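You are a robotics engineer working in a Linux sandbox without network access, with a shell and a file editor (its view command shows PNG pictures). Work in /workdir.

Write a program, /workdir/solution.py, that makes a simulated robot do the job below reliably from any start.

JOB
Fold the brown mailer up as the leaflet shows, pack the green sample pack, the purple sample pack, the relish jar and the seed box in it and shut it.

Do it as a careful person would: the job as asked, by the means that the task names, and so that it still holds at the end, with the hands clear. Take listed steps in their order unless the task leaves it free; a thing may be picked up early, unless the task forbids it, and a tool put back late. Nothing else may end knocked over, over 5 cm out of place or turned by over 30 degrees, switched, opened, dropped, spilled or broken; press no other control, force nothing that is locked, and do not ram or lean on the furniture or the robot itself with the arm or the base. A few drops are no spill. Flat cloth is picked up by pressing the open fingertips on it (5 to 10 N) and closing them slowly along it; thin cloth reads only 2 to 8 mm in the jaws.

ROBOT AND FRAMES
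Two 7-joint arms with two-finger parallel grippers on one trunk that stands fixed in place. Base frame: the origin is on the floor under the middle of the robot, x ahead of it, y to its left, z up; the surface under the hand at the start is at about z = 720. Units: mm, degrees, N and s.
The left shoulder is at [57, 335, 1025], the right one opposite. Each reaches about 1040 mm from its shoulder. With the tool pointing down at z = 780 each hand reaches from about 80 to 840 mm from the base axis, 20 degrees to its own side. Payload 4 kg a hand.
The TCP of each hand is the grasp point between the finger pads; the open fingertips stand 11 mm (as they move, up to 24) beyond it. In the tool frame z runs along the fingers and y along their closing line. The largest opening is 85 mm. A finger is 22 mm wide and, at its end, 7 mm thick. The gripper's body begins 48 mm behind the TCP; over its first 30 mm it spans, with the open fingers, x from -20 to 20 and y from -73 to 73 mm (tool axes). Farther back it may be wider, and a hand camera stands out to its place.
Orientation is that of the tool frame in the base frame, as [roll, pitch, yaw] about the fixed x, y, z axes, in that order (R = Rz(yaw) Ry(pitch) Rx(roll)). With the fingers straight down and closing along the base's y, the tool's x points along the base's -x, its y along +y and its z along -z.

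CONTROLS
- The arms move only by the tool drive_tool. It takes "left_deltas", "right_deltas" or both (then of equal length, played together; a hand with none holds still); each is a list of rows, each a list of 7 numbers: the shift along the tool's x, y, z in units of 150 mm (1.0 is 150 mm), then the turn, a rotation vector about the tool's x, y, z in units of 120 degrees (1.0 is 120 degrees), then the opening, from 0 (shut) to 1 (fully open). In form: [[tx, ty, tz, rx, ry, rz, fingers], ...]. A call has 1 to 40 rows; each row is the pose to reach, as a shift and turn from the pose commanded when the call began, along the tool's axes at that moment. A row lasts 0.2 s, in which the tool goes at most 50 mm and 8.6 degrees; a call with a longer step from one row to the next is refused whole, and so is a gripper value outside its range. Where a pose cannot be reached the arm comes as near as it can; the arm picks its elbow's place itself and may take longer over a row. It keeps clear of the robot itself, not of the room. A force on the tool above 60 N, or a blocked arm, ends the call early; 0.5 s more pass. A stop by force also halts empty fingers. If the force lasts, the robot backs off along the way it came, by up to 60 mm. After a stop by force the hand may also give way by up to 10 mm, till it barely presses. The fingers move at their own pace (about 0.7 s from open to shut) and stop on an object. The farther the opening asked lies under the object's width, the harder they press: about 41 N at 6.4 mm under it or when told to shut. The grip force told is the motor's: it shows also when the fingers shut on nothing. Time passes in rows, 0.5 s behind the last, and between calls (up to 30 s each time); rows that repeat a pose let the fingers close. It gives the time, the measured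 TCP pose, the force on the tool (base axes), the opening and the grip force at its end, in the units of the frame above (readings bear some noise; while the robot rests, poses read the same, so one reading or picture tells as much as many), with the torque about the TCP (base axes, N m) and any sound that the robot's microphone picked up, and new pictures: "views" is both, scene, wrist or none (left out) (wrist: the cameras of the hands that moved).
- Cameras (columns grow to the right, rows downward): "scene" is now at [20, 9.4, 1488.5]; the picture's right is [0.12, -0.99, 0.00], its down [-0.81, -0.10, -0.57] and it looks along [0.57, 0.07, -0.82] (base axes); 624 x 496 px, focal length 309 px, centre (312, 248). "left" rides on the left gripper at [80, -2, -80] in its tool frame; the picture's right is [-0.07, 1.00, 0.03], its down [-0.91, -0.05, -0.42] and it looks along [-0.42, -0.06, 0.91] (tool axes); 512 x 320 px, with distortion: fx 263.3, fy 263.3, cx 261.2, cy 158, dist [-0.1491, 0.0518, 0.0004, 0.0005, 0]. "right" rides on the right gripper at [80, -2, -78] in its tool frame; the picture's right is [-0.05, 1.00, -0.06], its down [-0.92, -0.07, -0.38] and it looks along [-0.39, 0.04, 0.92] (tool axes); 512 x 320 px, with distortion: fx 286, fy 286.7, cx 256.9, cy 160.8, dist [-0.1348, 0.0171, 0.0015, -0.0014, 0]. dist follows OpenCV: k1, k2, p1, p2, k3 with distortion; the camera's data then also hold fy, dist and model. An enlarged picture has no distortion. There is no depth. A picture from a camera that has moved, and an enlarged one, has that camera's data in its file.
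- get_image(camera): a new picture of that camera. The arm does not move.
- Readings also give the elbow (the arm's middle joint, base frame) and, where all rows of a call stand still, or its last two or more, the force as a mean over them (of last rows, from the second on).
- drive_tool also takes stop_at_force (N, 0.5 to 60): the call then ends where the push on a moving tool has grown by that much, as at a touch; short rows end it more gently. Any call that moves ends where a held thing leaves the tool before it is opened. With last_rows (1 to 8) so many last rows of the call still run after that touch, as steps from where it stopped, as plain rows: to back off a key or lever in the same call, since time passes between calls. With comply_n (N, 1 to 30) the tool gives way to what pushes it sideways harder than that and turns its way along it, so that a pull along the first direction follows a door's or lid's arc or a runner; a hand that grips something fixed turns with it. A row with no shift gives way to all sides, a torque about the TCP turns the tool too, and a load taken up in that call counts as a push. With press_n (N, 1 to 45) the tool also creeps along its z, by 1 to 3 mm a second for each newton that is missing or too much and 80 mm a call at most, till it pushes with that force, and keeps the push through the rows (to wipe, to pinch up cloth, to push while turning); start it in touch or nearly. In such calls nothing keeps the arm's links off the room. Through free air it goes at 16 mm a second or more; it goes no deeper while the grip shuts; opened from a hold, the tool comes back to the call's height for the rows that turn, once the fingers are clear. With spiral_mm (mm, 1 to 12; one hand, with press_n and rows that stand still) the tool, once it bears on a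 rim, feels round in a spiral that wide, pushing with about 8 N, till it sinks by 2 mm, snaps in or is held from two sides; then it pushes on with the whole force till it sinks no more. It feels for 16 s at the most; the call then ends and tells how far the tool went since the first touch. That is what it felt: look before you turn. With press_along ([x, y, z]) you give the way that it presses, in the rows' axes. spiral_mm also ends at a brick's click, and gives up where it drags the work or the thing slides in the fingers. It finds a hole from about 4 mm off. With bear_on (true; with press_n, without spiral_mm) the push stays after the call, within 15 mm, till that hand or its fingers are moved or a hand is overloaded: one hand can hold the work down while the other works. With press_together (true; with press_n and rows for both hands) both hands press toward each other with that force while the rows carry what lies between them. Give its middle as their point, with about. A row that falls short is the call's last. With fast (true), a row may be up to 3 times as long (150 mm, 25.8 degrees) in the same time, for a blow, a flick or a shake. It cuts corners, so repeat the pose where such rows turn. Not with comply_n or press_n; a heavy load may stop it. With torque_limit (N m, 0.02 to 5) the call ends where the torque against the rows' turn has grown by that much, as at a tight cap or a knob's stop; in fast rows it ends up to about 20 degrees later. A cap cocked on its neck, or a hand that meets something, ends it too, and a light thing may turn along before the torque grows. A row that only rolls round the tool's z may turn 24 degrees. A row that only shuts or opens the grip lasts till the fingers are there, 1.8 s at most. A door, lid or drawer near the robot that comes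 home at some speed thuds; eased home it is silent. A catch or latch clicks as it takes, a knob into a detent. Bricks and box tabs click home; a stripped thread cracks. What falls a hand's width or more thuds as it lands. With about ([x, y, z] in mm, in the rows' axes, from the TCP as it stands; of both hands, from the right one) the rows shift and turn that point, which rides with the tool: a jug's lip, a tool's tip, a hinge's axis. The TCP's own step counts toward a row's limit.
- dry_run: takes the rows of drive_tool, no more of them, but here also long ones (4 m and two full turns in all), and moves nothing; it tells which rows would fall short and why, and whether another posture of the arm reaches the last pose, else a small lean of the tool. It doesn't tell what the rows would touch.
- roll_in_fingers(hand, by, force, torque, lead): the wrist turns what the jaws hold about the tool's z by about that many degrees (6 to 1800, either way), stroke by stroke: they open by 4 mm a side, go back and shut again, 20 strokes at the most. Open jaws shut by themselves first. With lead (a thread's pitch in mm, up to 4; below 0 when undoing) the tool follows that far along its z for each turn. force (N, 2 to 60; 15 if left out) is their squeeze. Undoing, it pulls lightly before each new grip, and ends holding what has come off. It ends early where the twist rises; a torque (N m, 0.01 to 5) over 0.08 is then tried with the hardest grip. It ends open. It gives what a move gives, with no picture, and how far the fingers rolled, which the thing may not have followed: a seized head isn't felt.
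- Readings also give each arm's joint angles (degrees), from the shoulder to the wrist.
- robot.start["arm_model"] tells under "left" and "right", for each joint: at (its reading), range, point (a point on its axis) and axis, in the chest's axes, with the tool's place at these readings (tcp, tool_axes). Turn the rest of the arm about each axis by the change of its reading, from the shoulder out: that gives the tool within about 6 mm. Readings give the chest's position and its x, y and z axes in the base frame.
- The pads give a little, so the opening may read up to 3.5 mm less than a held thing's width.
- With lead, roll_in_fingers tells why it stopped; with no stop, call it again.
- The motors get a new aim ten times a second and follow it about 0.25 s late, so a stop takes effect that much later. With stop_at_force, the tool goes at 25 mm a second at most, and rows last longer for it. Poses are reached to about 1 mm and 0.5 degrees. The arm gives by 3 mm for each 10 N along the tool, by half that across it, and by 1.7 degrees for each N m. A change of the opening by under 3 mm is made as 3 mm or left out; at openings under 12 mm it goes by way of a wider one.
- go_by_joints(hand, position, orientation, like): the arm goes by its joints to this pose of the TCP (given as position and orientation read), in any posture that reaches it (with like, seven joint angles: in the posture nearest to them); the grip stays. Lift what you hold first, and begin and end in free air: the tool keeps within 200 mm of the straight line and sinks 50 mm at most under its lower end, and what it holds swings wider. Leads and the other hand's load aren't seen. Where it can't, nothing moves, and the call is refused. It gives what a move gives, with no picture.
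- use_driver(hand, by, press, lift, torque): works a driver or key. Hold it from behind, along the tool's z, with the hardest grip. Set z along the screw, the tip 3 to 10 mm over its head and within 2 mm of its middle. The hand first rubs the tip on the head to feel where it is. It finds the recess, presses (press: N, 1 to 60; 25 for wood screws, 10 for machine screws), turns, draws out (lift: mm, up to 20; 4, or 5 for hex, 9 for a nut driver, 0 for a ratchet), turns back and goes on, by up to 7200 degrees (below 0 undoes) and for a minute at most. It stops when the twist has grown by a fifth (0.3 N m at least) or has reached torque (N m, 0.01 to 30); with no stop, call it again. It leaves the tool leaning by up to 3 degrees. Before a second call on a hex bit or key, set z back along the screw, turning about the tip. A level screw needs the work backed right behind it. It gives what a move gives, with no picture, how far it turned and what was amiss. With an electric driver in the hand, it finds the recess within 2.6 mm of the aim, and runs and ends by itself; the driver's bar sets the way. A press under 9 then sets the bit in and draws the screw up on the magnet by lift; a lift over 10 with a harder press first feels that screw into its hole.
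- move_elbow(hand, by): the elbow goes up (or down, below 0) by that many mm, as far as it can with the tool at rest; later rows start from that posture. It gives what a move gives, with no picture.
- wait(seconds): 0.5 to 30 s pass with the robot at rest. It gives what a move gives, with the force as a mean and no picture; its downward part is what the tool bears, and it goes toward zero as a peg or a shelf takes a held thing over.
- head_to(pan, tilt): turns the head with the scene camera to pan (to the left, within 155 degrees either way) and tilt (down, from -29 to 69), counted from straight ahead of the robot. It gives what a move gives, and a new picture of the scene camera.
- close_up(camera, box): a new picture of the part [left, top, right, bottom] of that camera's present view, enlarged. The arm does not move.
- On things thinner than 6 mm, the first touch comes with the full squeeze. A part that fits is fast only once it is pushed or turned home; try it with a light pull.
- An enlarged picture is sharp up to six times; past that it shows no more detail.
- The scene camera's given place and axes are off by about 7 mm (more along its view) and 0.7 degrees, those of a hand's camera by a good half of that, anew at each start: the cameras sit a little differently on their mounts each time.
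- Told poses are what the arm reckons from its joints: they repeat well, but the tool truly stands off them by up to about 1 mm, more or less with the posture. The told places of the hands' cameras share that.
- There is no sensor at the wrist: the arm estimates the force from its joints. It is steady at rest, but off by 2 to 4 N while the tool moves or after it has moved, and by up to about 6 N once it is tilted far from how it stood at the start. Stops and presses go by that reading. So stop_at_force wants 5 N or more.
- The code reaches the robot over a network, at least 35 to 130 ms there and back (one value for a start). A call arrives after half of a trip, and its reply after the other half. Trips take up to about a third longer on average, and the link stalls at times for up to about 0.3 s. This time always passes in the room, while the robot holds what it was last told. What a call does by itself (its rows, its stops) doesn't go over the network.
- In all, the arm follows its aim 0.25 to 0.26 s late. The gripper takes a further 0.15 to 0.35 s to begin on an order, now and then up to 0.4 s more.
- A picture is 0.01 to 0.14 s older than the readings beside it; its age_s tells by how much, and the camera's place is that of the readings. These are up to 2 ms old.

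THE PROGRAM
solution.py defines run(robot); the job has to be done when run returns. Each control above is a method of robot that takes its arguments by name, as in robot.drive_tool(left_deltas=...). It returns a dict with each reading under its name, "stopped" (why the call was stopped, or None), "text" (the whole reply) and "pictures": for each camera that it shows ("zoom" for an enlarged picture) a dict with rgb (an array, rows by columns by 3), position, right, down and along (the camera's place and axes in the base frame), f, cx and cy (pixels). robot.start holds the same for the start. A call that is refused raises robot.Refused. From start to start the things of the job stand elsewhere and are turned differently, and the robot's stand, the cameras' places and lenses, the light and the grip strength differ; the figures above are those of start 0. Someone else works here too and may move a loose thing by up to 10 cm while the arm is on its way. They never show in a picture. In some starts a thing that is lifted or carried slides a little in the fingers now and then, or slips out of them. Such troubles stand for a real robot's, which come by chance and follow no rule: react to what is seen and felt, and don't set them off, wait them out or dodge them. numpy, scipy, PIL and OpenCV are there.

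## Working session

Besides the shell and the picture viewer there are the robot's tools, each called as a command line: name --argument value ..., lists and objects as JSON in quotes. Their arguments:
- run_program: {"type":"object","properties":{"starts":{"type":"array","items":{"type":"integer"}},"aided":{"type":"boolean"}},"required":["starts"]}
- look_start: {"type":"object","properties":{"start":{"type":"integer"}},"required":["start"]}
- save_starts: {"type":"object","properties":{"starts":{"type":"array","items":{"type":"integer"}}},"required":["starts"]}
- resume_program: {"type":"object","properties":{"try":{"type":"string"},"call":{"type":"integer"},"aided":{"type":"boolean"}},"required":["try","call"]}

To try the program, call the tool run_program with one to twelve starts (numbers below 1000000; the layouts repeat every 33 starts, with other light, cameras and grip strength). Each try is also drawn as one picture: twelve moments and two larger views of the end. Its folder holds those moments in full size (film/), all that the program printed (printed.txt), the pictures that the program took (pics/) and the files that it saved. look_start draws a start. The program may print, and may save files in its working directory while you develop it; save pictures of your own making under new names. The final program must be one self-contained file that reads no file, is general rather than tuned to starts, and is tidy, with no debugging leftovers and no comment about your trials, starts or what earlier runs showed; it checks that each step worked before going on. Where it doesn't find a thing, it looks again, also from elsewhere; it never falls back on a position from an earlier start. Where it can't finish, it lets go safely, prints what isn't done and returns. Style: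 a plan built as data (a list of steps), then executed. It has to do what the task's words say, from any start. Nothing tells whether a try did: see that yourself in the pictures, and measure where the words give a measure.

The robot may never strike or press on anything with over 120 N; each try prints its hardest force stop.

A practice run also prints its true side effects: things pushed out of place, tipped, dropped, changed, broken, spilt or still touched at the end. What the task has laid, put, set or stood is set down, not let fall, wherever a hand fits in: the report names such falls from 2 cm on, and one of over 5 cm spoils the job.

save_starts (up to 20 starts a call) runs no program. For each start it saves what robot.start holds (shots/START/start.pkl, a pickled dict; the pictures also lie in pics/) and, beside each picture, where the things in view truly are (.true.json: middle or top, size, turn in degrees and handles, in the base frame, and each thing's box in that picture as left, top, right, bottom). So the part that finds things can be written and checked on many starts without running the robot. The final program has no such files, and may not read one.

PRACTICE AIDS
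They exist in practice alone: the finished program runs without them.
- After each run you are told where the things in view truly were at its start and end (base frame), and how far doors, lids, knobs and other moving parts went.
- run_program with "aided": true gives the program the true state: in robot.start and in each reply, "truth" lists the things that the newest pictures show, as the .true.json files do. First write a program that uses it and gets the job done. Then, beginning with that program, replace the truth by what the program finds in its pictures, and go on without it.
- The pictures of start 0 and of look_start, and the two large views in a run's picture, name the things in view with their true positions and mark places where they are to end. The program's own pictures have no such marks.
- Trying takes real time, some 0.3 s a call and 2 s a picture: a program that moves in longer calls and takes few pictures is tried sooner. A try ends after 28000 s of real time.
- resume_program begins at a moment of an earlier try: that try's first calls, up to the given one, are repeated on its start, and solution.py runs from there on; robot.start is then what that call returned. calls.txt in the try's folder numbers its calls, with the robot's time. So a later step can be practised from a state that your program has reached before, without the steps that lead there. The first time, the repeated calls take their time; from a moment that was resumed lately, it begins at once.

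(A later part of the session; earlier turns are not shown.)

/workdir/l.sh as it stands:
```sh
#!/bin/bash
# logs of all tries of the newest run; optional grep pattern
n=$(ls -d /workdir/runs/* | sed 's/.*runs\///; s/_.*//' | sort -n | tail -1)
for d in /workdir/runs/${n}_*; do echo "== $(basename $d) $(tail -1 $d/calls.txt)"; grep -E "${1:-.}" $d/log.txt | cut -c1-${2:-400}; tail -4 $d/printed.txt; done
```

```bash
cd /workdir; ./l.sh "SOUND|STOP|pried|front:|back:|ear:|seated|ironed|side:|wing:|tuck:|end:|held:" 170 | sed 's/. tip.*| //'
```

```text
== 034_start101 213 482.3 s close_up
STOP 19.8 stopped in row 9 (right hand): the force on the tool changed by as much as was asked; the commanded pose now lies on the row's line, as far along as the tool go
[42] pried: fW=20 
[61] front: M503,0,722 y-91 t0 LfE=-32 RfE=-32 fW=91 
[90] pried: M424,-20,722 y-91 t0 tuck=32 
[130] back: M424,-20,722 y-91 t0 LbE=-15 RbE=-15 
[161] ear: M505,-1,722 y-90 t0 RbE=81 
[171] ear: RfE=89 
[193] ear: M506,-3,722 y-91 t0 LbE=78 
[203] ear: LfE=89 
[220] seated: M507,-3,722 y-90 t0 RlidWg=1 bW=89 fW=90 lid=1 
[231] pried: M507,-4,722 y-90 t0 RWt=1 RiW=29 
[246] ironed: M508,-1,722 y-90 t0 RWt=73 RbE=129 RfE=147 RiW=23 RoW=94 fW=85 
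[267] SOUND heard: click, click
[276] side: M505,-1,722 y-90 t0 fW=90 tuck=31 
[289] seated: M507,1,723 y-90 t1 LlidWg=1 lid=1 
[300] pried: LWt=1 LiW=30 
[315] ironed: M508,-2,722 y-91 t0 LWt=97 LbE=96 LfE=97 LiW=30 LoW=91 
[336] SOUND heard: click, click
[344] side: M504,-1,722 y-90 t0  
[367] held: M506,0,722 y-90 t0 LlidWg=165 
[371] wing: LlidWg=98 lid=-1 
[398] held: M508,-1,722 y-89 t0  
[402] wing: M508,-2,722 y-90 t0 LlidWg=97 RlidWg=94 
[411] tuck: M508,-2,722 y-90 t0 lid=0 tuck=51 
STOP 437.9 stopped in row 2 (right hand): the held thing left the tool; the commanded pose is now the measured one
[450] held: lid=92 
[482] end: LiW=87 
== 034_start134 217 487.4 s close_up
STOP 14.0 stopped in row 10 (right hand): the force on the tool changed by as much as was asked; the commanded pose now lies on the row's line, as far along as the tool g
[36] pried: fW=20 
[54] front: M503,0,722 y-91 t0 LfE=-37 RfE=-37 fW=93 
[83] pried: M424,-20,722 y-90 t0 tuck=31 
[124] back: M423,-20,722 y-91 t0 LbE=-22 RbE=-22 
[156] ear: RbE=83 bW=76 
[166] ear:  
[188] ear:  
[198] ear:  
[214] seated: M502,-2,722 y-90 t0 RlidWg=1 bW=90 fW=90 lid=1 
[225] pried: RWt=1 RiW=30 
[240] ironed: M504,-2,722 y-90 t0 RWt=76 RbE=148 RfE=-82 RiW=18 RoW=94 fW=86 
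STOP 246.5 stopped in row 5 (right hand): the held thing left the tool; the commanded pose is now the measured one
[257] SOUND heard: click, click
[271] side: M503,-1,722 y-90 t0 RfE=-68 fW=90 tuck=30 
[283] seated: M503,-1,723 y-90 t1 LlidWg=1 RfE=-71 lid=1 
[295] pried: LiW=31 fW=90 
[310] ironed: M505,-1,722 y-90 t0 LWt=90 LfE=-38 LiW=44 LoW=56 
STOP 316.6 stopped in row 11 (left hand): the held thing left the tool; the commanded pose is now the measured one
STOP 320.1 stopped in row 5 (left hand): the held thing left the tool; the commanded pose is now the measured one
STOP 340.7 stopped in row 1 (left hand): the held thing left the tool; the commanded pose is now the measured one
[345] side: M503,-2,722 y-90 t0 LWt=59 LbE=-38 LiW=44 LoW=38 
[369] held: LlidWg=168 
[372] wing: M506,-4,722 y-91 t0 LWt=60 LlidWg=100 bW=89 
[400] held: M505,-3,722 y-90 t0 RlidWg=170 
[403] wing: LlidWg=99 RlidWg=101 bW=88 
[413] tuck: tuck=49 
STOP 439.5 stopped in row 2 (right hand): the held thing left the tool; the commanded pose is now the measured one
[453] held:  
[487] end:  
== 034_start35 213 479.8 s close_up
STOP 13.5 stopped in row 8 (right hand): the force on the tool changed by as much as was asked; the commanded pose now lies on the row's line, as far along as the tool go
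[36] pried: fW=20 
[54] front: LfE=-32 RfE=-32 fW=91 
[82] pried: M424,-20,722 y-91 t0 tuck=31 
[122] back: LbE=-22 RbE=-22 
[155] ear: RbE=82 
[164] ear: RfE=89 fW=90 
[187] ear: M504,0,722 y-90 t0  
[198] ear:  
[215] seated: M505,-2,722 y-91 t0 RlidWg=1 bW=90 fW=90 lid=1 
[226] pried: RWt=1 RiW=31 
[242] ironed: M507,-1,722 y-90 t0 RWt=77 RbE=120 RfE=121 RiW=21 RoW=92 fW=85 
[257] SOUND heard: click, click
[271] side: M504,-1,722 y-90 t0 fW=89 tuck=30 
[283] seated: M503,0,722 y-90 t0 LlidWg=1 lid=1 
[294] pried: LWt=1 LiW=30 
[309] ironed: LWt=94 LfE=89 LiW=36 LlidWg=0 LoW=88 
[332] SOUND heard: click, click
[341] side: M503,0,722 y-90 t0  
[364] held: LlidWg=162 
[367] wing: M504,0,722 y-90 t0 LlidWg=96 bW=88 
[394] held: RlidWg=162 
[398] wing: M505,-1,722 y-90 t0 LlidWg=95 RlidWg=96 
[408] tuck: tuck=51 
STOP 433.8 stopped in row 2 (right hand): the held thing left the tool; the commanded pose is now the measured one
[447] held: RiW=87 
[480] end:  
== 034_start68 216 488.4 s close_up
STOP 14.1 stopped in row 9 (right hand): the force on the tool changed by as much as was asked; the commanded pose now lies on the row's line, as far along as the tool go
[42] pried: fW=20 
[61] front: LfE=-37 RfE=-37 fW=93 
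[90] pried: tuck=31 
[131] back: LbE=-25 RbE=-25 
[165] ear: RbE=75 
[175] ear: M507,1,722 y-89 t0 RfE=90 
[197] ear:  
[207] ear:  
[224] seated: M505,-1,722 y-90 t0 RlidWg=1 bW=91 fW=90 lid=1 
[235] pried: RWt=1 RiW=30 
[250] ironed: RWt=69 RbE=109 RfE=148 RiW=21 RoW=94 bW=78 fW=85 
STOP 258.6 stopped in row 3 (right hand): the held thing left the tool; the commanded pose is now the measured one
[283] side: M505,6,725 y-90 t3 RWt=28 RbE=78 RiW=48 RoW=51 fW=92 
STOP 293.7 ['left hand out of reach, approached as far as the arm can: row 9 (row 9: joint 4, 7 at its end (1 is at the shoulder); short by 33.0 mm and 7.0 degrees)']
STOP 295.6 ['left hand out of reach, approached as far as the arm can: row 3 (row 3: joint 4, 7 at its end (1 is at the shoulder); short by 12.0 mm and 2.0 degrees)']
STOP 296.5 ['left hand out of reach, approached as far as the arm can: row 1 (row 1: joint 4, 7 at its end (1 is at the shoulder); short by 32.0 mm and 3.0 degrees)']
[296] seated:  ['left hand out of reach, approached as far as the arm can: row 1 (row 1: joint 4, 7 at its end (1 is at the shoulder); short by 32.0 mm and 3.0 degrees)']
[308] pried: M531,-145,722 y-129 t0 LWt=1 LiW=31 
STOP 316.4 ['left hand out of reach, approached as far as the arm can: row 6 (row 6: joint 7 at its end (1 is at the shoulder); short by 5.0 mm and 1.0 degrees)']
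[325] ironed: LWt=99 LbE=-31 LfE=-55 LiW=39 LoW=83 RiW=56 
STOP 327.4 ['left hand out of reach, approached as far as the arm can: row 6 (row 6: joint 7 at its end (1 is at the shoulder); short by 3.0 mm and 3.0 degrees)']
[357] side: M530,-147,722 y-129 t0 LWt=55 LbE=-26 LiW=40 fW=88 
STOP 366.1 ['left hand out of reach, approached as far as the arm can: row 4 (row 4: joint 4 at its end (1 is at the shoulder); short by 13.0 mm and 8.0 degrees)']
STOP 366.9 ['left hand out of reach, approached as far as the arm can: row 1 (row 1: joint 4 at its end (1 is at the shoulder); short by 6.0 mm and 2.0 degrees)']
[380] held:  
STOP 382.9 ['left hand out of reach, approached as far as the arm can: row 9 (row 9: joint 4 at its end (1 is at the shoulder); short by 13.0 mm and 1.0 degrees)']
[383] wing:  ['left hand out of reach, approached as far as the arm can: row 9 (row 9: joint 4 at its end (1 is at the shoulder); short by 13.0 mm and 1.0 degrees)']
STOP 400.0 ['right hand out of reach, approached as far as the arm can: row 11 (row 11: joint 4 at its end (1 is at the shoulder); short by 7.0 mm and 2.0 degrees)']
STOP 400.8 ['right hand out of reach, approached as far as the arm can: row 1 (row 1: joint 4 at its end (1 is at the shoulder); short by 8.0 mm and 3.0 degrees)']
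[408] held: M530,-145,722 y-130 t0 fW=90 
STOP 409.5 ['right hand out of reach, approached as far as the arm can: row 1 (row 1: joint 4 at its end (1 is at the shoulder); short by 12.0 mm and 5.0 degrees)']
[410] wing:  ['right hand out of reach, approached as far as the arm can: row 1 (row 1: joint 4 at its end (1 is at the shoulder); short by 12.0 mm and 5.0 degrees)']
[419] tuck:  
STOP 433.4 ['left hand out of reach, approached as far as the arm can: row 7 (row 7: joint 4 at its end (1 is at the shoulder); short by 5.0 mm and 2.0 degrees)']
[457] held: RlidWg=
STOP 458.2 ['left hand out of reach, approached as far as the arm can: row 1 (row 1: joint 4 at its end (1 is at the shoulder); short by 11.0 mm and 4.0 degrees)']
[488] end: M532,-150,722 y-129 t0 LWt=66 LiW=47 RWt=38 RiW=72 RoW=33 
```

```bash
cd /workdir && awk -F'[][]' '$2>=222 && $2<=284' runs/034_start68/log.txt | cut -c1-190; echo; awk -F'[][]' '$2>=238 && $2<=268' runs/034_start101/log.txt | cut -c1-190; grep -h "shut:\|cage:" runs/034_start101/log.txt runs/034_start35/log.txt | cut -c1-170
```

```text
[223] seat: r tip[112.2  45.1 118.4] err[0.3 0.  0.3] F[-0.2  1.4  2.1] o0.0/22N | M505,-1,725 y-90 t3 LoW=0 RlidWg=11 bW=92 fW=92 lid=8 
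[224] seated: M505,-1,722 y-90 t0 RlidWg=1 bW=91 fW=90 lid=1 
[229] push: l tip[-41.7 -55.9  26. ] err[-10.9   0.6   8. ] F[-21.9  -5.7  22.8] o2.7/22N | r tip[230.6 -28.7   0.2] err[14.4  0.3  2.7] F[22.7 -3.7 11.2] o0.0/22N |  
[234] lifted: r tip[196.5 -28.6  53.4] err[4.3 0.4 7. ] F[11.2 -3.9 18.6] o0.0/22N | RiW=65 
[235] pried: RWt=1 RiW=30 
[242] raised: r tip[70.3 -8.2 90.8] err[ 0.3 -0.4 -0.2] F[ 0.8 -3.   0.7] o0.0/22N | M505,-2,722 y-90 t0 RWt=8 RbE=89 RiW=48 RoW=89 fW=87 
[250] ironed: r tip[88.8 -7.4 62.8] err[-0.1  0.6 10.8] F[ 5.7 -5.5 24.8] o0.0/18N | RWt=69 RbE=109 RfE=148 RiW=21 RoW=94 bW=78 fW=85 
[257] roll: r tip[78.4 -8.2 37.3] err[ 0.  -0.2  0.3] F[ 0.4 -0.5  1.5] o44.3/0N | M506,-2,722 y-90 t0 RWt=61 RbE=94 RfE=90 RiW=60 RoW=90 fW=87 
[259] roll: r tip[81.7 -7.9 29.3] err[0.3 0.1 0.7] F[ 1.1 -1.1  2.7] o37.5/1N | RWt=59 RbE=93 RiW=80 
[261] roll: r tip[88.1 -7.9 28.7] err[0.6 0.1 1.6] F[ 0.6 -3.5  3.7] o26.7/5N | RWt=56 RbE=89 RiW=97 RoW=89 
[262] roll: r tip[90.7 -8.  28.7] err[-0.7  0.  -0.4] F[-2.8 -1.  -0.8] o20.5/10N | RWt=52 RiW=108 bW=79 
[263] roll: r tip[93.  -8.4 29.7] err[-1.5 -0.7 -2.4] F[-4.6 -2.  -5.8] o16.7/17N | M506,-2,723 y-90 t1 RiW=114 RoW=90 fW=88 
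[265] roll: r tip[95.6 -7.2 29.9] err[ 0.6  0.7 -2.1] F[ 1.9 -1.  -5.7] o10.0/26N | RWt=54 RbE=90 RiW=123 bW=80 
[266] roll: r tip[95.6 -6.5 28.7] err[0.7 1.6 8.7] F[ 6.3 -3.5 16.2] o9.7/24N | M507,-2,722 y-90 t0 RWt=56 
[267] roll: r tip[95.8 -6.5 28.5] err[ 0.8  1.5 15.5] F[ 8.8 -7.5 28.6] o9.2/23N | RWt=58 RiW=122 bW=81 
[268] roll: r tip[95.8 -6.4 28.3] err[ 0.8  1.4 22.3] F[ 11.3 -11.7  42.1] o9.2/23N | RWt=59 RiW=120 
[269] roll: r tip[95.8 -6.4 28.2] err[ 0.8  1.4 13.2] F[ 7.6 -8.  24.2] o9.2/24N | RWt=60 
[271] roll: r tip[95.3 -6.  29.5] err[ 0.4  1.9 13.8] F[-1.2 -1.7  2.3] o30.5/1N | RWt=54 RbE=89 RiW=106 RoW=89 fW=87 
[272] off: r tip[ 94.9 -15.1  76.1] err[-0.2 -0.   0.7] F[-0.1 -1.8 -1.3] o30.0/0N | RWt=38 RbE=80 RiW=70 RoW=52 
[273] roll: r tip[96.7 -9.2 72.2] err[ 1.4 -1.1  0.5] F[ 1.3 -4.8  2.6] o9.7/27N | RbE=76 RoW=42 
[274] roll: r tip[96.4 -9.2 62.8] err[ 1.  -1.1  3.1] F[ 3.6 -6.6  7.8] o8.9/26N | RWt=47 RiW=73 RoW=37 
[275] roll: r tip[95.5 -9.2 62.7] err[ 0.2 -1.1 10. ] F[ 4.1 -8.4 20.9] o8.9/27N | RbE=78 RiW=74 
[276] roll: r tip[93.7 -9.3 62.2] err[-1.6 -1.2 18.5] F[  4.1 -11.1  37.7] o8.9/26N | RbE=82 RoW=39 
[278] roll: r tip[95.4 -9.  69.6] err[ 0.2 -0.9 -0.1] F[-0.7 -5.   1.6] o8.1/27N | RWt=43 RbE=76 RiW=70 RoW=40 
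[283] side: M505,6,725 y-90 t3 RWt=28 RbE=78 RiW=48 RoW=51 fW=92 

[246] ironed: r tip[89.6 -7.  62.8] err[ 0.7  0.9 10.7] F[ 6.4 -1.3 21.3] o0.0/33N | M508,-1,722 y-90 t0 RWt=73 RbE=129 RfE=147 RiW=23 RoW=94 fW=85 
[252] roll: r tip[79.2 -8.1 36.7] err[ 0.7  0.  -0.4] F[1.5 0.3 0.7] o45.1/0N | M508,-3,722 y-90 t0 RWt=68 RbE=90 RfE=90 RiW=53 RoW=90 fW=86 
[254] roll: r tip[82.3 -8.8 27.9] err[ 0.9 -0.7 -0.7] F[0.6 0.9 3.9] o37.4/0N | RWt=80 RbE=91 RiW=59 
[255] roll: r tip[89.5 -8.  26.2] err[ 2.1 -0.  -0.8] F[2.  0.2 0.2] o24.1/3N | RWt=85 RbE=90 RfE=89 RiW=72 RoW=89 
[256] roll: r tip[92.1 -8.6 27.9] err[ 0.7 -0.6 -1.2] F[ 0.1  2.1 -3.1] o18.5/5N | M508,-3,723 y-90 t0 RbE=89 RiW=81 
[257] roll: r tip[95.1 -8.8 30.7] err[ 0.8 -0.7 -1.3] F[-0.9 -0.9 -1.5] o11.9/4N | M508,-3,725 y-90 t2 LoW=1 RWt=70 RbE=90 RfE=90 RiW=106 RoW=90 fW=89 
[258] roll: r tip[96.1 -8.8 30.7] err[ 1.3 -0.7 -1.3] F[ 1.2  2.1 -2.3] o9.4/42N | RiW=110 
[259] roll: r tip[95.9 -7.8 28.5] err[1.1 0.7 8.5] F[ 7.2 -0.3 16.3] o9.1/44N | M508,-3,724 y-90 t2 RWt=71 RiW=109 fW=88 
[260] roll: r tip[95.9 -6.9 27.1] err[ 1.1  1.5 14.1] F[ 9.4 -2.  28.7] o9.4/43N | M509,-3,722 y-90 t0 fW=86 
[261] roll: r tip[95.9 -6.9 26.9] err[ 1.1  1.3 20.9] F[11.1 -5.5 41.3] o9.1/42N |  
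[262] roll: r tip[95.9 -6.9 26.9] err[ 1.1  1.2 11.9] F[ 7.3 -3.4 21.4] o9.1/43N |  
[264] roll: r tip[96.  -7.1 27.8] err[ 1.2  1.  12.1] F[-0.4 -0.2  0.5] o30.1/0N | M508,-3,722 y-90 t0 RiW=108 
[265] off: r tip[ 95.7 -15.8  74.5] err[ 0.7 -0.7 -0.9] F[-0.  -0.1 -0.2] o30.1/0N |  
[266] roll: r tip[95.7 -8.7 71.1] err[ 0.7 -0.6 -0.9] F[ 1.1 -0.6 -0.6] o0.0/34N |  
[267] SOUND heard: click, click
[267] roll: r tip[95.6 -8.  62.7] err[ 0.6 -0.   2.7] F[ 1.2 -1.3  5.6] o0.0/33N | RWt=80 RiW=99 
[268] roll: r tip[94.8 -8.  62.1] err[-0.1 -0.   9.1] F[ 2.6 -4.1 17.3] o0.0/33N | RWt=83 RiW=97 
[416] cage: r tip[ 11.2  48.  189.8] err[ 1.3 -0.1 -0.7] F[0.2 0.4 0.9] o39.9/0N | lid=2 tuck=52 
[418] cage: r tip[ 11.3  41.8 177. ] err[ 1.3 -0.2 -0.6] F[2.8 0.7 0.7] o42.7/0N | lid=5 tuck=62 
[419] cage: r tip[ 11.6  37.7 163.5] err[ 1.7 -0.5  1.2] F[ 0.9 -1.6  2.9] o43.0/0N | tuck=81 
[429] shut: r tip[ 11.2  12.5 151.4] err[ 1.2 -0.5  0.5] F[0.5 0.9 4.8] o43.0/1N | M504,-1,722 y-92 t0 LlidWg=94 bW=91 lid=17 tuck=90 
[431] shut: r tip[ 11.2  -8.3 134.5] err[ 1.2 -0.7  0.4] F[ 2.4 -0.9  3. ] o43.0/1N | M505,-2,722 y-91 t0 lid=32 tuck=93 
[432] shut: r tip[ 10.5 -21.6 112.1] err[ 0.5 -0.8  0.6] F[ 2.3 -1.6  2.1] o43.0/1N | M506,-2,722 y-91 t0 lid=47 tuck=100 
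[434] shut: r tip[ 10.4 -26.5  91.8] err[ 0.4 -1.5 -0.3] F[ 1.1 -1.   3.8] o43.0/2N | M506,-1,722 y-91 t0 lid=59 tuck=107 
[435] shut: r tip[ 10.5 -30.4  74.8] err[ 0.5 -1.4 -0.3] F[ 1.7 -2.8  1. ] o43.0/2N | M507,-2,722 y-90 t0 lid=69 tuck=106 
[436] shut: r tip[ 10.5 -35.9  71.2] err[0.5 2.6 3. ] F[-0.1  1.7  6.4] o64.0/3N | M505,-1,726 y-90 t4 fW=89 lid=68 tuck=103 
[437] shut: r tip[ 10.6 -40.7  65.5] err[0.6 2.2 3.2] F[1.1 0.5 7.4] o63.7/1N | M497,-1,722 y-90 t0 lid=74 tuck=101 
[439] shut: r tip[  9.3 -44.9  57. ] err[-0.7  0.4  1.4] F[ 0.8 -1.3  1.3] o62.3/1N | M498,-1,722 y-90 t0 fW=90 lid=84 tuck=95 
[440] shut: r tip[  9.9 -45.9  49.6] err[-0.1 -0.6  1.6] F[0.2 0.8 1.7] o62.3/1N | M497,-1,722 y-90 t0 fW=89 lid=91 tuck=88 
[413] cage: r tip[  9.8  48.5 189.9] err[-0.4  0.4 -0.6] F[-0.2 -0.4  1.2] o40.0/0N | lid=2 tuck=55 
[414] cage: r tip[  9.3  42.2 177.4] err[-0.7  0.2 -0.2] F[ 0.5 -0.6  0.5] o42.8/1N | lid=4 tuck=67 
[415] cage: r tip[  9.7  38.  163.2] err[-0.3 -0.2  0.9] F[ 0.9 -1.5  3.4] o43.1/1N | bW=89 lid=5 tuck=85 
[425] shut: r tip[  9.5  13.  151.5] err[-0.5 -0.1  0.6] F[-0.3  0.4  3.3] o43.1/1N | M501,-1,722 y-91 t0 LbE=-70 bW=91 lid=14 tuck=93 
[427] shut: r tip[  9.8  -7.8 134.6] err[-0.2 -0.2  0.5] F[ 0.7 -0.1  2.1] o43.1/1N | LoW=89 lid=28 tuck=98 
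[429] shut: r tip[  9.6 -21.  111.9] err[-0.5 -0.3  0.4] F[ 0.4 -2.2  3.1] o43.1/1N | M503,-1,722 y-91 t0 lid=43 tuck=103 
[430] shut: r tip[  9.7 -26.   92.4] err[-0.3 -0.9  0.2] F[ 0.2 -2.6  3.3] o43.7/2N | M504,-1,722 y-90 t0 lid=55 tuck=109 
[431] shut: r tip[  9.6 -29.5  76.5] err[-0.3 -0.5  1.1] F[ 1.  -3.8  2.7] o44.0/3N | lid=66 
[433] shut: r tip[  9.4 -36.3  71.6] err[-0.6  2.1  3.5] F[-0.3  0.8  6.7] o63.5/3N | M503,-1,728 y-90 t7 fW=89 lid=68 tuck=103 
[434] shut: r tip[ 10.4 -43.4  61.6] err[ 0.4 -0.5 -0.3] F[-0.3 -0.6  1.1] o62.0/1N | M499,-1,722 y-90 t0 lid=77 tuck=100 
[435] shut: r tip[  9.9 -44.9  56.8] err[-0.   0.3  1.3] F[ 0.3 -1.2  2.5] o62.0/1N | M500,-1,722 y-90 t0 lid=85 tuck=94 
[436] shut: r tip[ 10.  -45.2  49.2] err[0.1 0.1 1.2] F[-0.1 -0.9  2.4] o62.0/1N | lid=91 tuck=88 
```

```bash
cd /workdir
python3 - <<'E'
import json,glob
for s in sorted(int(p.split('/')[1]) for p in glob.glob('shots/*/start.pkl')):
    T={}
    for f in glob.glob(f'shots/{s}/pics/000_*.true.json'):
        for t in json.load(open(f))['things']:
            if t['name'] in('sample pack','relish jar','seed box'): T[(t['name'],tuple(t['centre']))]=t
    print(s,' | '.join(f"{k[0][:3]} {t['size']}" for k,t in sorted(T.items())).replace('.0',''))
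print(list(T.values())[0]); print(list(T.values())[1])
for t in json.load(open('shots/2/pics/000_scene.true.json'))['things']:
    if 'inside' in t['name']: print(t)
E
```

```text
0 rel [48, 48, 32] | sam [37, 74, 33] | sam [37, 74, 33] | see [39, 61, 17]
1 rel [45, 45, 34] | sam [34, 68, 35] | sam [34, 68, 35] | see [40, 62, 17]
2 rel [46, 46, 35] | sam [35, 69, 35] | sam [35, 69, 35] | see [37, 57, 17]
3 rel [45, 45, 37] | sam [36, 71, 32] | sam [36, 71, 32] | see [39, 61, 17]
4 rel [49, 49, 36] | sam [38, 77, 34] | sam [38, 77, 34] | see [40, 62, 18]
5 rel [45, 45, 36] | sam [36, 73, 33] | sam [36, 73, 33] | see [38, 58, 17]
6 rel [50, 50, 33] | sam [38, 75, 31] | sam [38, 75, 31] | see [37, 58, 18]
7 rel [46, 46, 32] | sam [34, 68, 33] | sam [34, 68, 33] | see [39, 60, 17]
8 rel [44, 44, 34] | sam [36, 71, 31] | sam [36, 71, 31] | see [37, 58, 17]
9 rel [45, 45, 36] | sam [34, 68, 35] | sam [34, 68, 35] | see [39, 60, 19]
10 rel [44, 44, 34] | sam [38, 77, 32] | sam [38, 77, 32] | see [39, 60, 19]
11 rel [46, 46, 32] | sam [35, 71, 34] | sam [35, 71, 34] | see [40, 61, 18]
12 rel [51, 51, 34] | sam [36, 73, 32] | sam [36, 73, 32] | see [37, 57, 18]
13 rel [48, 48, 34] | sam [37, 74, 33] | sam [37, 74, 33] | see [41, 63, 18]
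14 rel [46, 46, 32] | sam [35, 70, 32] | sam [35, 70, 32] | see [38, 59, 17]
15 rel [44, 44, 31] | sam [34, 67, 31] | sam [34, 67, 31] | see [41, 64, 17]
16 rel [47, 47, 32] | sam [35, 70, 35] | sam [35, 70, 35] | see [42, 66, 19]
17 rel [51, 51, 32] | sam [35, 69, 33] | sam [35, 69, 33] | see [41, 64, 18]
18 rel [44, 44, 35] | sam [38, 76, 32] | sam [38, 76, 32] | see [40, 62, 19]
19 rel [48, 48, 32] | sam [35, 70, 35] | sam [35, 70, 35] | see [38, 59, 17]
20 rel [47, 47, 36] | sam [35, 70, 33] | sam [35, 70, 33] | see [40, 61, 18]
21 rel [47, 47, 32] | sam [38, 77, 34] | sam [38, 77, 34] | see [42, 65, 19]
22 rel [46, 46, 36] | sam [36, 72, 35] | sam [36, 72, 35] | see [41, 64, 18]
23 rel [51, 51, 34] | sam [34, 68, 34] | sam [34, 68, 34] | see [40, 62, 17]
24 rel [46, 46, 32] | sam [35, 69, 36] | sam [35, 69, 36] | see [43, 67, 19]
25 rel [47, 47, 33] | sam [34, 68, 32] | sam [34, 68, 32] | see [41, 63, 19]
26 rel [50, 50, 33] | sam [38, 75, 31] | sam [38, 75, 31] | see [40, 62, 17]
27 rel [50, 50, 36] | sam [38, 76, 33] | sam [38, 76, 33] | see [37, 57, 19]
28 rel [45, 45, 35] | sam [37, 73, 32] | sam [37, 73, 32] | see [39, 60, 19]
29 rel [51, 51, 33] | sam [36, 73, 31] | sam [36, 73, 31] | see [40, 62, 19]
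30 rel [44, 44, 32] | sam [37, 73, 36] | sam [37, 73, 36] | see [38, 60, 18]
31 rel [48, 48, 37] | sam [37, 73, 31] | sam [37, 73, 31] | see [41, 64, 17]
32 rel [46, 46, 33] | sam [36, 71, 36] | sam [36, 71, 36] | see [42, 65, 18]
35 rel [46, 46, 35] | sam [35, 69, 35] | sam [35, 69, 35] | see [37, 57, 17]
45 rel [51, 51, 34] | sam [36, 73, 32] | sam [36, 73, 32] | see [37, 57, 18]
61 rel [45, 45, 35] | sam [37, 73, 32] | sam [37, 73, 32] | see [39, 60, 19]
68 rel [46, 46, 35] | sam [35, 69, 35] | sam [35, 69, 35] | see [37, 57, 17]
78 rel [51, 51, 34] | sam [36, 73, 32] | sam [36, 73, 32] | see [37, 57, 18]
94 rel [45, 45, 35] | sam [37, 73, 32] | sam [37, 73, 32] | see [39, 60, 19]
127 rel [45, 45, 35] | sam [37, 73, 32] | sam [37, 73, 32] | see [39, 60, 19]
160 rel [45, 45, 35] | sam [37, 73, 32] | sam [37, 73, 32] | see [39, 60, 19]
{'name': 'sample pack', 'centre': [585.0, -382.0, 728.0], 'size': [37.0, 73.0, 32.0], 'yaw': -132.0, 'tilt': 0, 'foot_top_z': [712.0, 744.0]}
{'name': 'sample pack', 'centre': [687.0, 262.0, 728.0], 'size': [37.0, 73.0, 32.0], 'yaw': -104.0, 'tilt': 0, 'foot_top_z': [712.0, 744.0], 'box': [304, 180, 339, 227]}
{'name': 'brown mailer inside', 'top': [466.0, -14.0, 723.0], 'size': [152.0, 86.0], 'yaw': -110.0}
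```

```bash
cd /workdir && python3 - <<'E'
import json,glob,numpy as np,pickle
for s in range(33):
    T={}
    for f in glob.glob(f'shots/{s}/pics/000_*.true.json'):
        for t in json.load(open(f))['things']:
            if t['name'] in('sample pack','relish jar','seed box','brown mailer'): T[(t['name'],tuple(t['centre']))]=t
    st=pickle.load(open(f'shots/{s}/start.pkl','rb'))
    o=[]
    for k,t in sorted(T.items()):
        c=np.array(t['centre'][:2]); d=min(np.linalg.norm(c-[57,335]),np.linalg.norm(c-[57,-335]))
        o.append(f"{k[0][:3]} {c[0]:.0f},{c[1]:.0f},{t['yaw']:.0f}"+(f" FAR{d:.0f}" if d>715 else '')+(' T' if t['tilt'] else ''))
    print(s,' | '.join(o), [int(st[h+'_position'][2]) for h in('left','right')])
E
```

```text
0 bro 546,57,-19 | rel 598,-286,99 | sam 559,458,175 | sam 791,355,-71 FAR734 | see 494,-126,-15 [977, 1002]
1 bro 629,-22,69 | rel 720,327,43 | sam 472,-258,12 | sam 577,424,-66 | see 849,-246,132 FAR797 [1031, 966]
2 bro 462,-13,-110 | rel 702,282,-94 | sam 705,-333,-49 | sam 737,140,-112 | see 558,-293,107 [1002, 1035]
3 bro 596,-29,-174 | rel 848,-78,-27 FAR832 | sam 541,276,-25 | sam 815,280,85 FAR760 | see 727,-333,26 [1054, 1002]
4 bro 622,49,118 | rel 699,-300,-76 | sam 484,325,-60 | sam 729,298,118 | see 859,-265,-13 FAR805 [966, 1028]
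5 bro 664,113,115 | rel 661,426,81 | sam 411,-166,42 | sam 476,320,131 | see 544,-177,-3 [1046, 976]
6 bro 680,17,87 | rel 540,236,176 | sam 450,-129,-161 | sam 632,335,-166 | see 542,-320,39 [985, 988]
7 bro 622,-114,70 | rel 755,250,-129 | sam 534,316,-105 | sam 743,-342,-3 | see 865,-277,146 FAR810 [971, 990]
8 bro 529,-70,3 | rel 614,235,-41 | sam 737,228,-106 | sam 756,-256,-14 | see 551,-271,-11 [962, 957]
9 bro 639,253,-156 | rel 682,469,-56 | sam 550,449,108 | sam 844,-130,79 FAR813 | see 592,-143,93 [962, 973]
10 bro 619,-47,-2 | rel 466,-227,94 | sam 743,310,132 | sam 770,228,26 FAR721 | see 775,-233,-103 FAR725 [955, 1001]
11 bro 550,-25,49 | rel 663,241,-158 | sam 826,222,163 FAR777 | sam 843,-216,-140 FAR795 | see 785,-98,-156 FAR766 [997, 987]
12 bro 524,-89,-76 | rel 713,-218,84 | sam 525,320,164 | sam 684,357,-25 | see 388,-242,-168 [948, 1011]
13 bro 541,49,41 | rel 797,307,59 FAR741 | sam 598,-172,-160 | sam 774,27,29 FAR780 | see 876,-198,-21 FAR830 [994, 1046]
14 bro 488,245,-178 | rel 567,423,28 | sam 776,-231,0 FAR726 | sam 777,160,-12 FAR741 | see 664,-338,75 [1035, 1025]
15 bro 528,-95,-43 | rel 708,-283,168 | sam 577,361,-34 | sam 772,343,4 FAR715 | see 789,-187,157 FAR747 [1007, 1060]
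16 bro 580,40,-119 | rel 566,-316,102 | sam 529,353,-20 | sam 810,318,-2 FAR753 | see 730,-206,-170 [1037, 1051]
17 bro 569,32,-41 | rel 687,378,177 | sam 523,326,-159 | sam 810,-97,17 FAR790 | see 742,-164,-17 [1024, 1029]
18 bro 608,105,108 | rel 663,-162,-57 | sam 512,475,102 | sam 738,309,175 | see 772,-319,77 FAR715 [1036, 1041]
19 bro 643,-26,61 | rel 900,223,147 FAR850 | sam 597,-409,-5 | sam 619,294,75 | see 784,-176,-68 FAR744 [1055, 1050]
20 bro 607,-96,139 | rel 539,169,-149 | sam 815,-278,85 FAR760 | sam 985,118,90 FAR953 | see 719,-300,-150 [1011, 987]
21 bro 575,17,56 | rel 823,-134,-10 FAR792 | sam 595,408,121 | sam 725,351,146 | see 768,-43,164 FAR769 [1040, 1047]
22 bro 616,-119,-73 | rel 563,-382,-169 | sam 446,113,19 | sam 702,178,133 | see 717,-388,179 [1045, 1062]
23 bro 529,-53,5 | rel 752,236,130 | sam 779,-281,176 FAR724 | sam 913,322,158 FAR856 | see 888,-261,169 FAR834 [980, 1028]
24 bro 656,51,107 | rel 875,67,25 FAR861 | sam 597,-203,-105 | sam 767,290,-81 | see 892,-77,165 FAR874 [1066, 1064]
25 bro 641,7,55 | rel 630,273,-84 | sam 833,-321,-151 FAR776 | sam 853,245,29 FAR801 | see 724,-355,168 [1057, 978]
26 bro 595,157,-161 | rel 758,460,142 | sam 871,301,-180 FAR815 | sam 884,-80,4 FAR865 | see 732,-208,-7 [977, 1008]
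27 bro 600,-143,65 | rel 685,-300,-110 | sam 474,261,117 | sam 629,258,-108 | see 771,-264,-179 FAR718 [1067, 1006]
28 bro 509,-93,-79 | rel 536,328,13 | sam 585,-382,-132 | sam 687,262,-104 | see 736,-242,-102 [988, 962]
29 bro 443,-253,-15 | rel 678,172,86 | sam 734,-251,-150 | sam 770,-364,-87 | see 426,261,3 [1035, 1058]
30 bro 547,-107,60 | rel 517,-415,67 | sam 587,185,92 | sam 596,361,8 | see 729,-345,100 [975, 1035]
31 bro 558,-67,-14 | rel 416,301,-157 | sam 655,345,-137 | sam 802,19,82 FAR809 | see 813,-285,-29 FAR758 [1046, 1026]
32 bro 576,36,-114 | rel 845,-177,-132 FAR804 | sam 657,339,-171 | sam 786,191,-151 FAR743 | see 751,-444,109 [1026, 1045]
```

View /workdir/dev/mosaic.png

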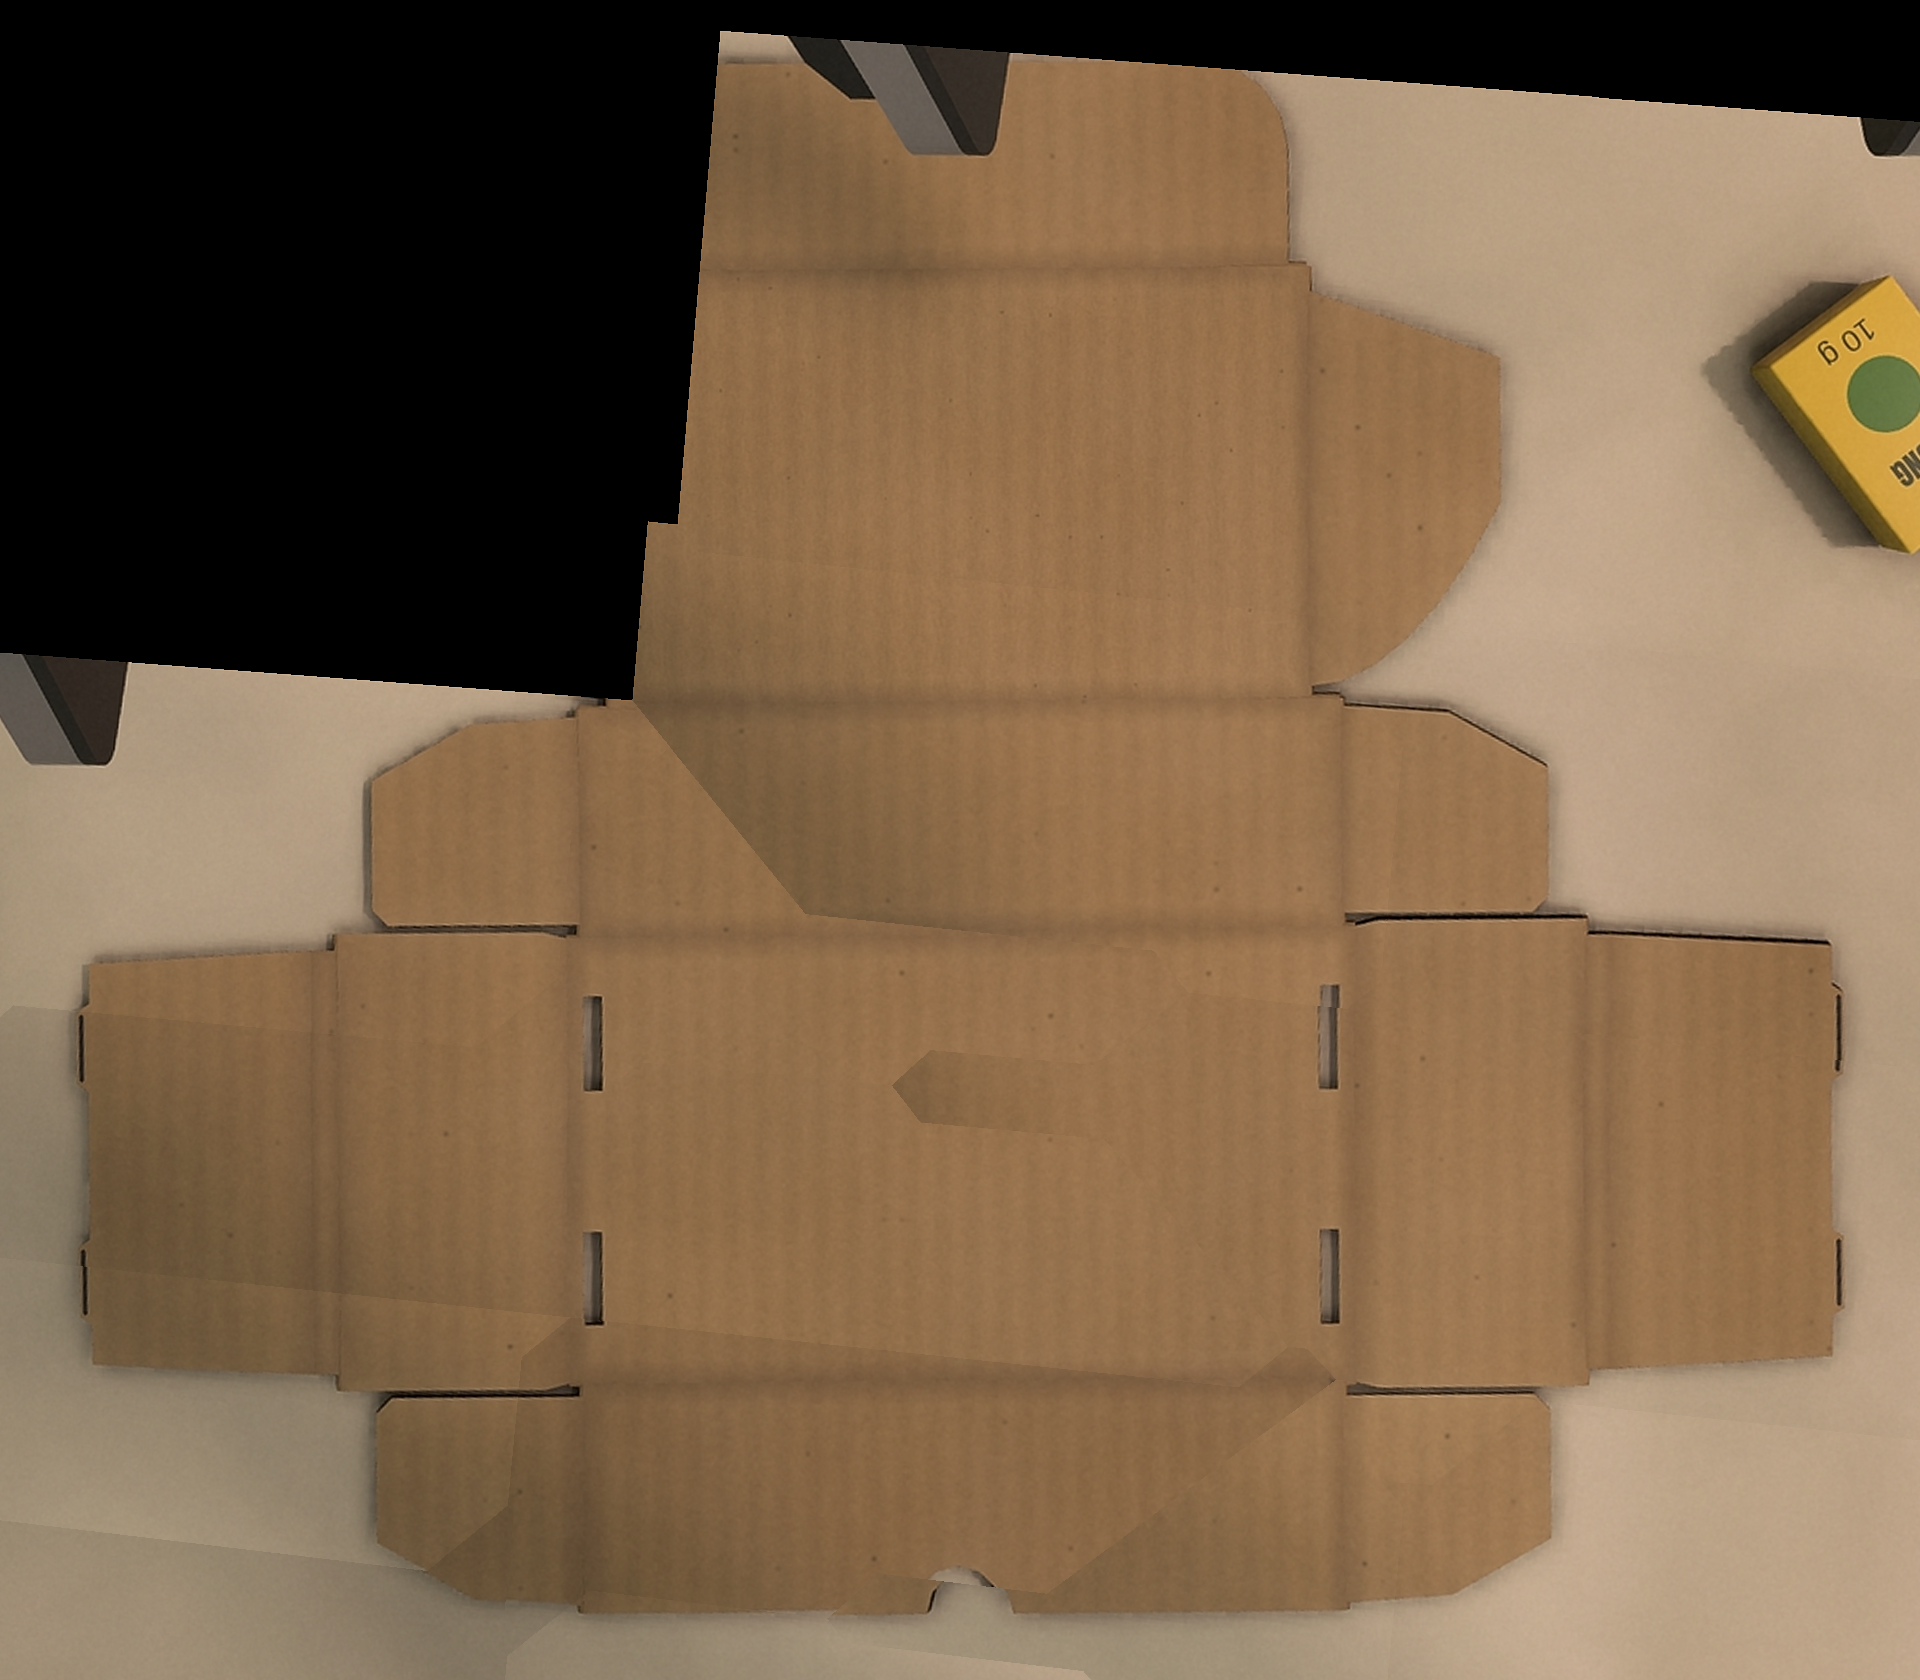

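```bash
cd /workdir && cat dev/tops.py; python3 - <<'E'
import pickle,numpy as np,cv2
ims=[]
for s in range(33):
    p=pickle.load(open(f'shots/{s}/start.pkl','rb'))['pictures']['scene']
    im=cv2.resize(p['rgb'][40:400],(312,180),interpolation=cv2.INTER_AREA); cv2.putText(im,str(s),(5,20),0,.7,(255,255,0),2); ims.append(im)
ims+=[ims[0]*0]*3
cv2.imwrite('/tmp/t.png',np.vstack([np.hstack(ims[i:i+6]) for i in range(0,36,6)])[...,::-1])
E
```

```text
import pickle,json,sys,numpy as np,cv2
ims=[]
for s in range(int(sys.argv[1]),int(sys.argv[2])):
    st=pickle.load(open(f'shots/{s}/start.pkl','rb')); p=st['pictures']['scene']
    T={}
    for c in ('scene','left','right'):
        for t in json.load(open(f'shots/{s}/pics/000_{c}.true.json'))['things']: T[t['name']+str(t.get('centre'))]=t
    z=[t['foot_top_z'][0] for t in T.values() if 'foot_top_z' in t]; z=min(z)
    k=3.2
    xs=np.arange(1100,150,-k); ys=np.arange(700,-600,-k)
    P=np.stack(list(np.meshgrid(xs,ys,indexing='ij'))+[np.full((len(xs),len(ys)),z)],-1)-p['position']
    d=P@p['along']; u=p['cx']+p['f']*(P@p['right'])/d; v=p['cy']+p['f']*(P@p['down'])/d
    im=cv2.remap(p['rgb'],u.astype('f4'),v.astype('f4'),cv2.INTER_LINEAR)
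    q=lambda x,y:(int((700-y)/k),int((1100-x)/k))
    cv2.line(im,q(300,700),q(300,-600),(255,0,0),1); cv2.circle(im,q(495,0),int(250/k),(0,0,255),1)
    cv2.putText(im,str(s),(5,20),0,.7,(255,255,0),2)
    ims.append(im)
while len(ims)%4: ims.append(ims[0]*0)
cv2.imwrite('/tmp/t.png',np.vstack([np.hstack(ims[i:i+4]) for i in range(0,len(ims),4)])[...,::-1])
```

View /tmp/t.png

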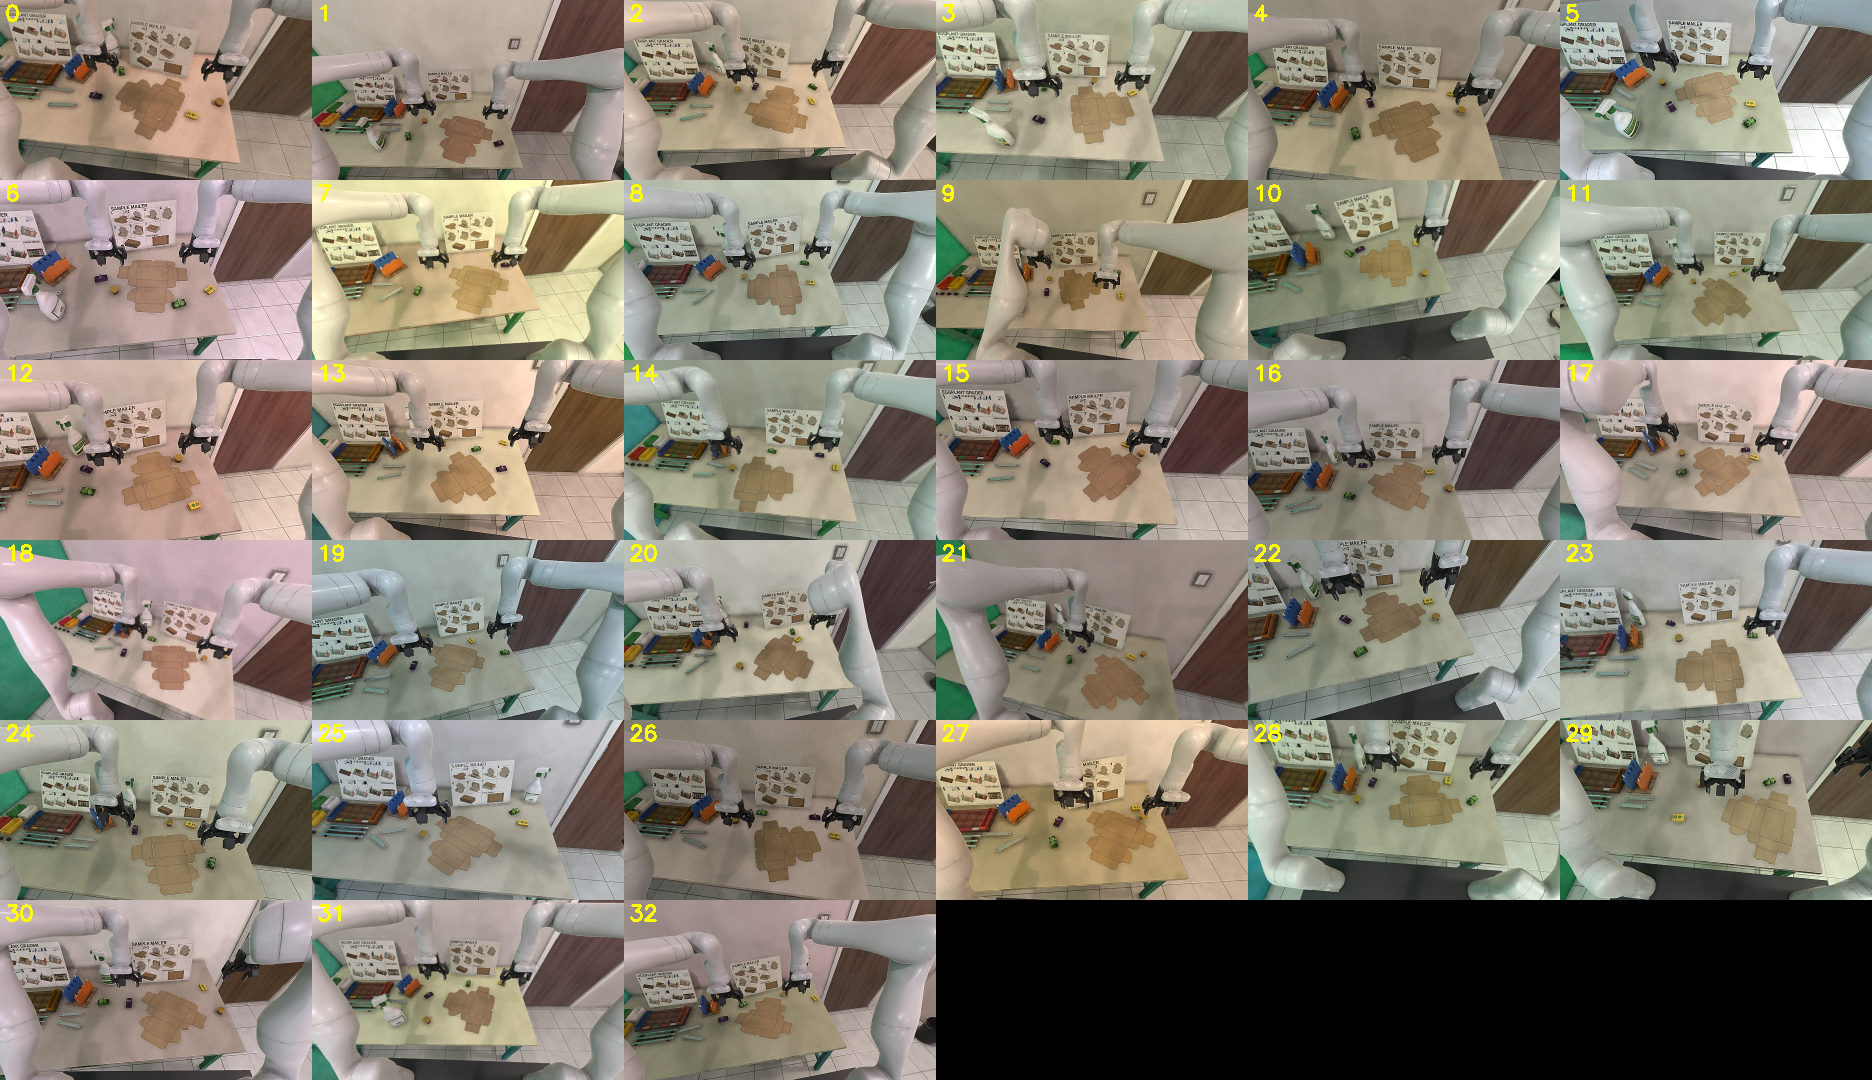

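```bash
cd /workdir && sed -i 's/for s in range(int(sys.argv\[1\]),int(sys.argv\[2\])):/for s in map(int,sys.argv[1:]):/; s/cv2.line(im,q(300,700),q(300,-600),(255,0,0),1);/[cv2.circle(im,q(x,y),1+(x==500 and y%500==0),(255,0,0),-1) for x in range(200,1100,100) for y in range(-500,700,100)];/' dev/tops.py && python3 dev/tops.py 1 3 5 6 31 9 18 20 25 29 14 22
```

```text
(no output)
```

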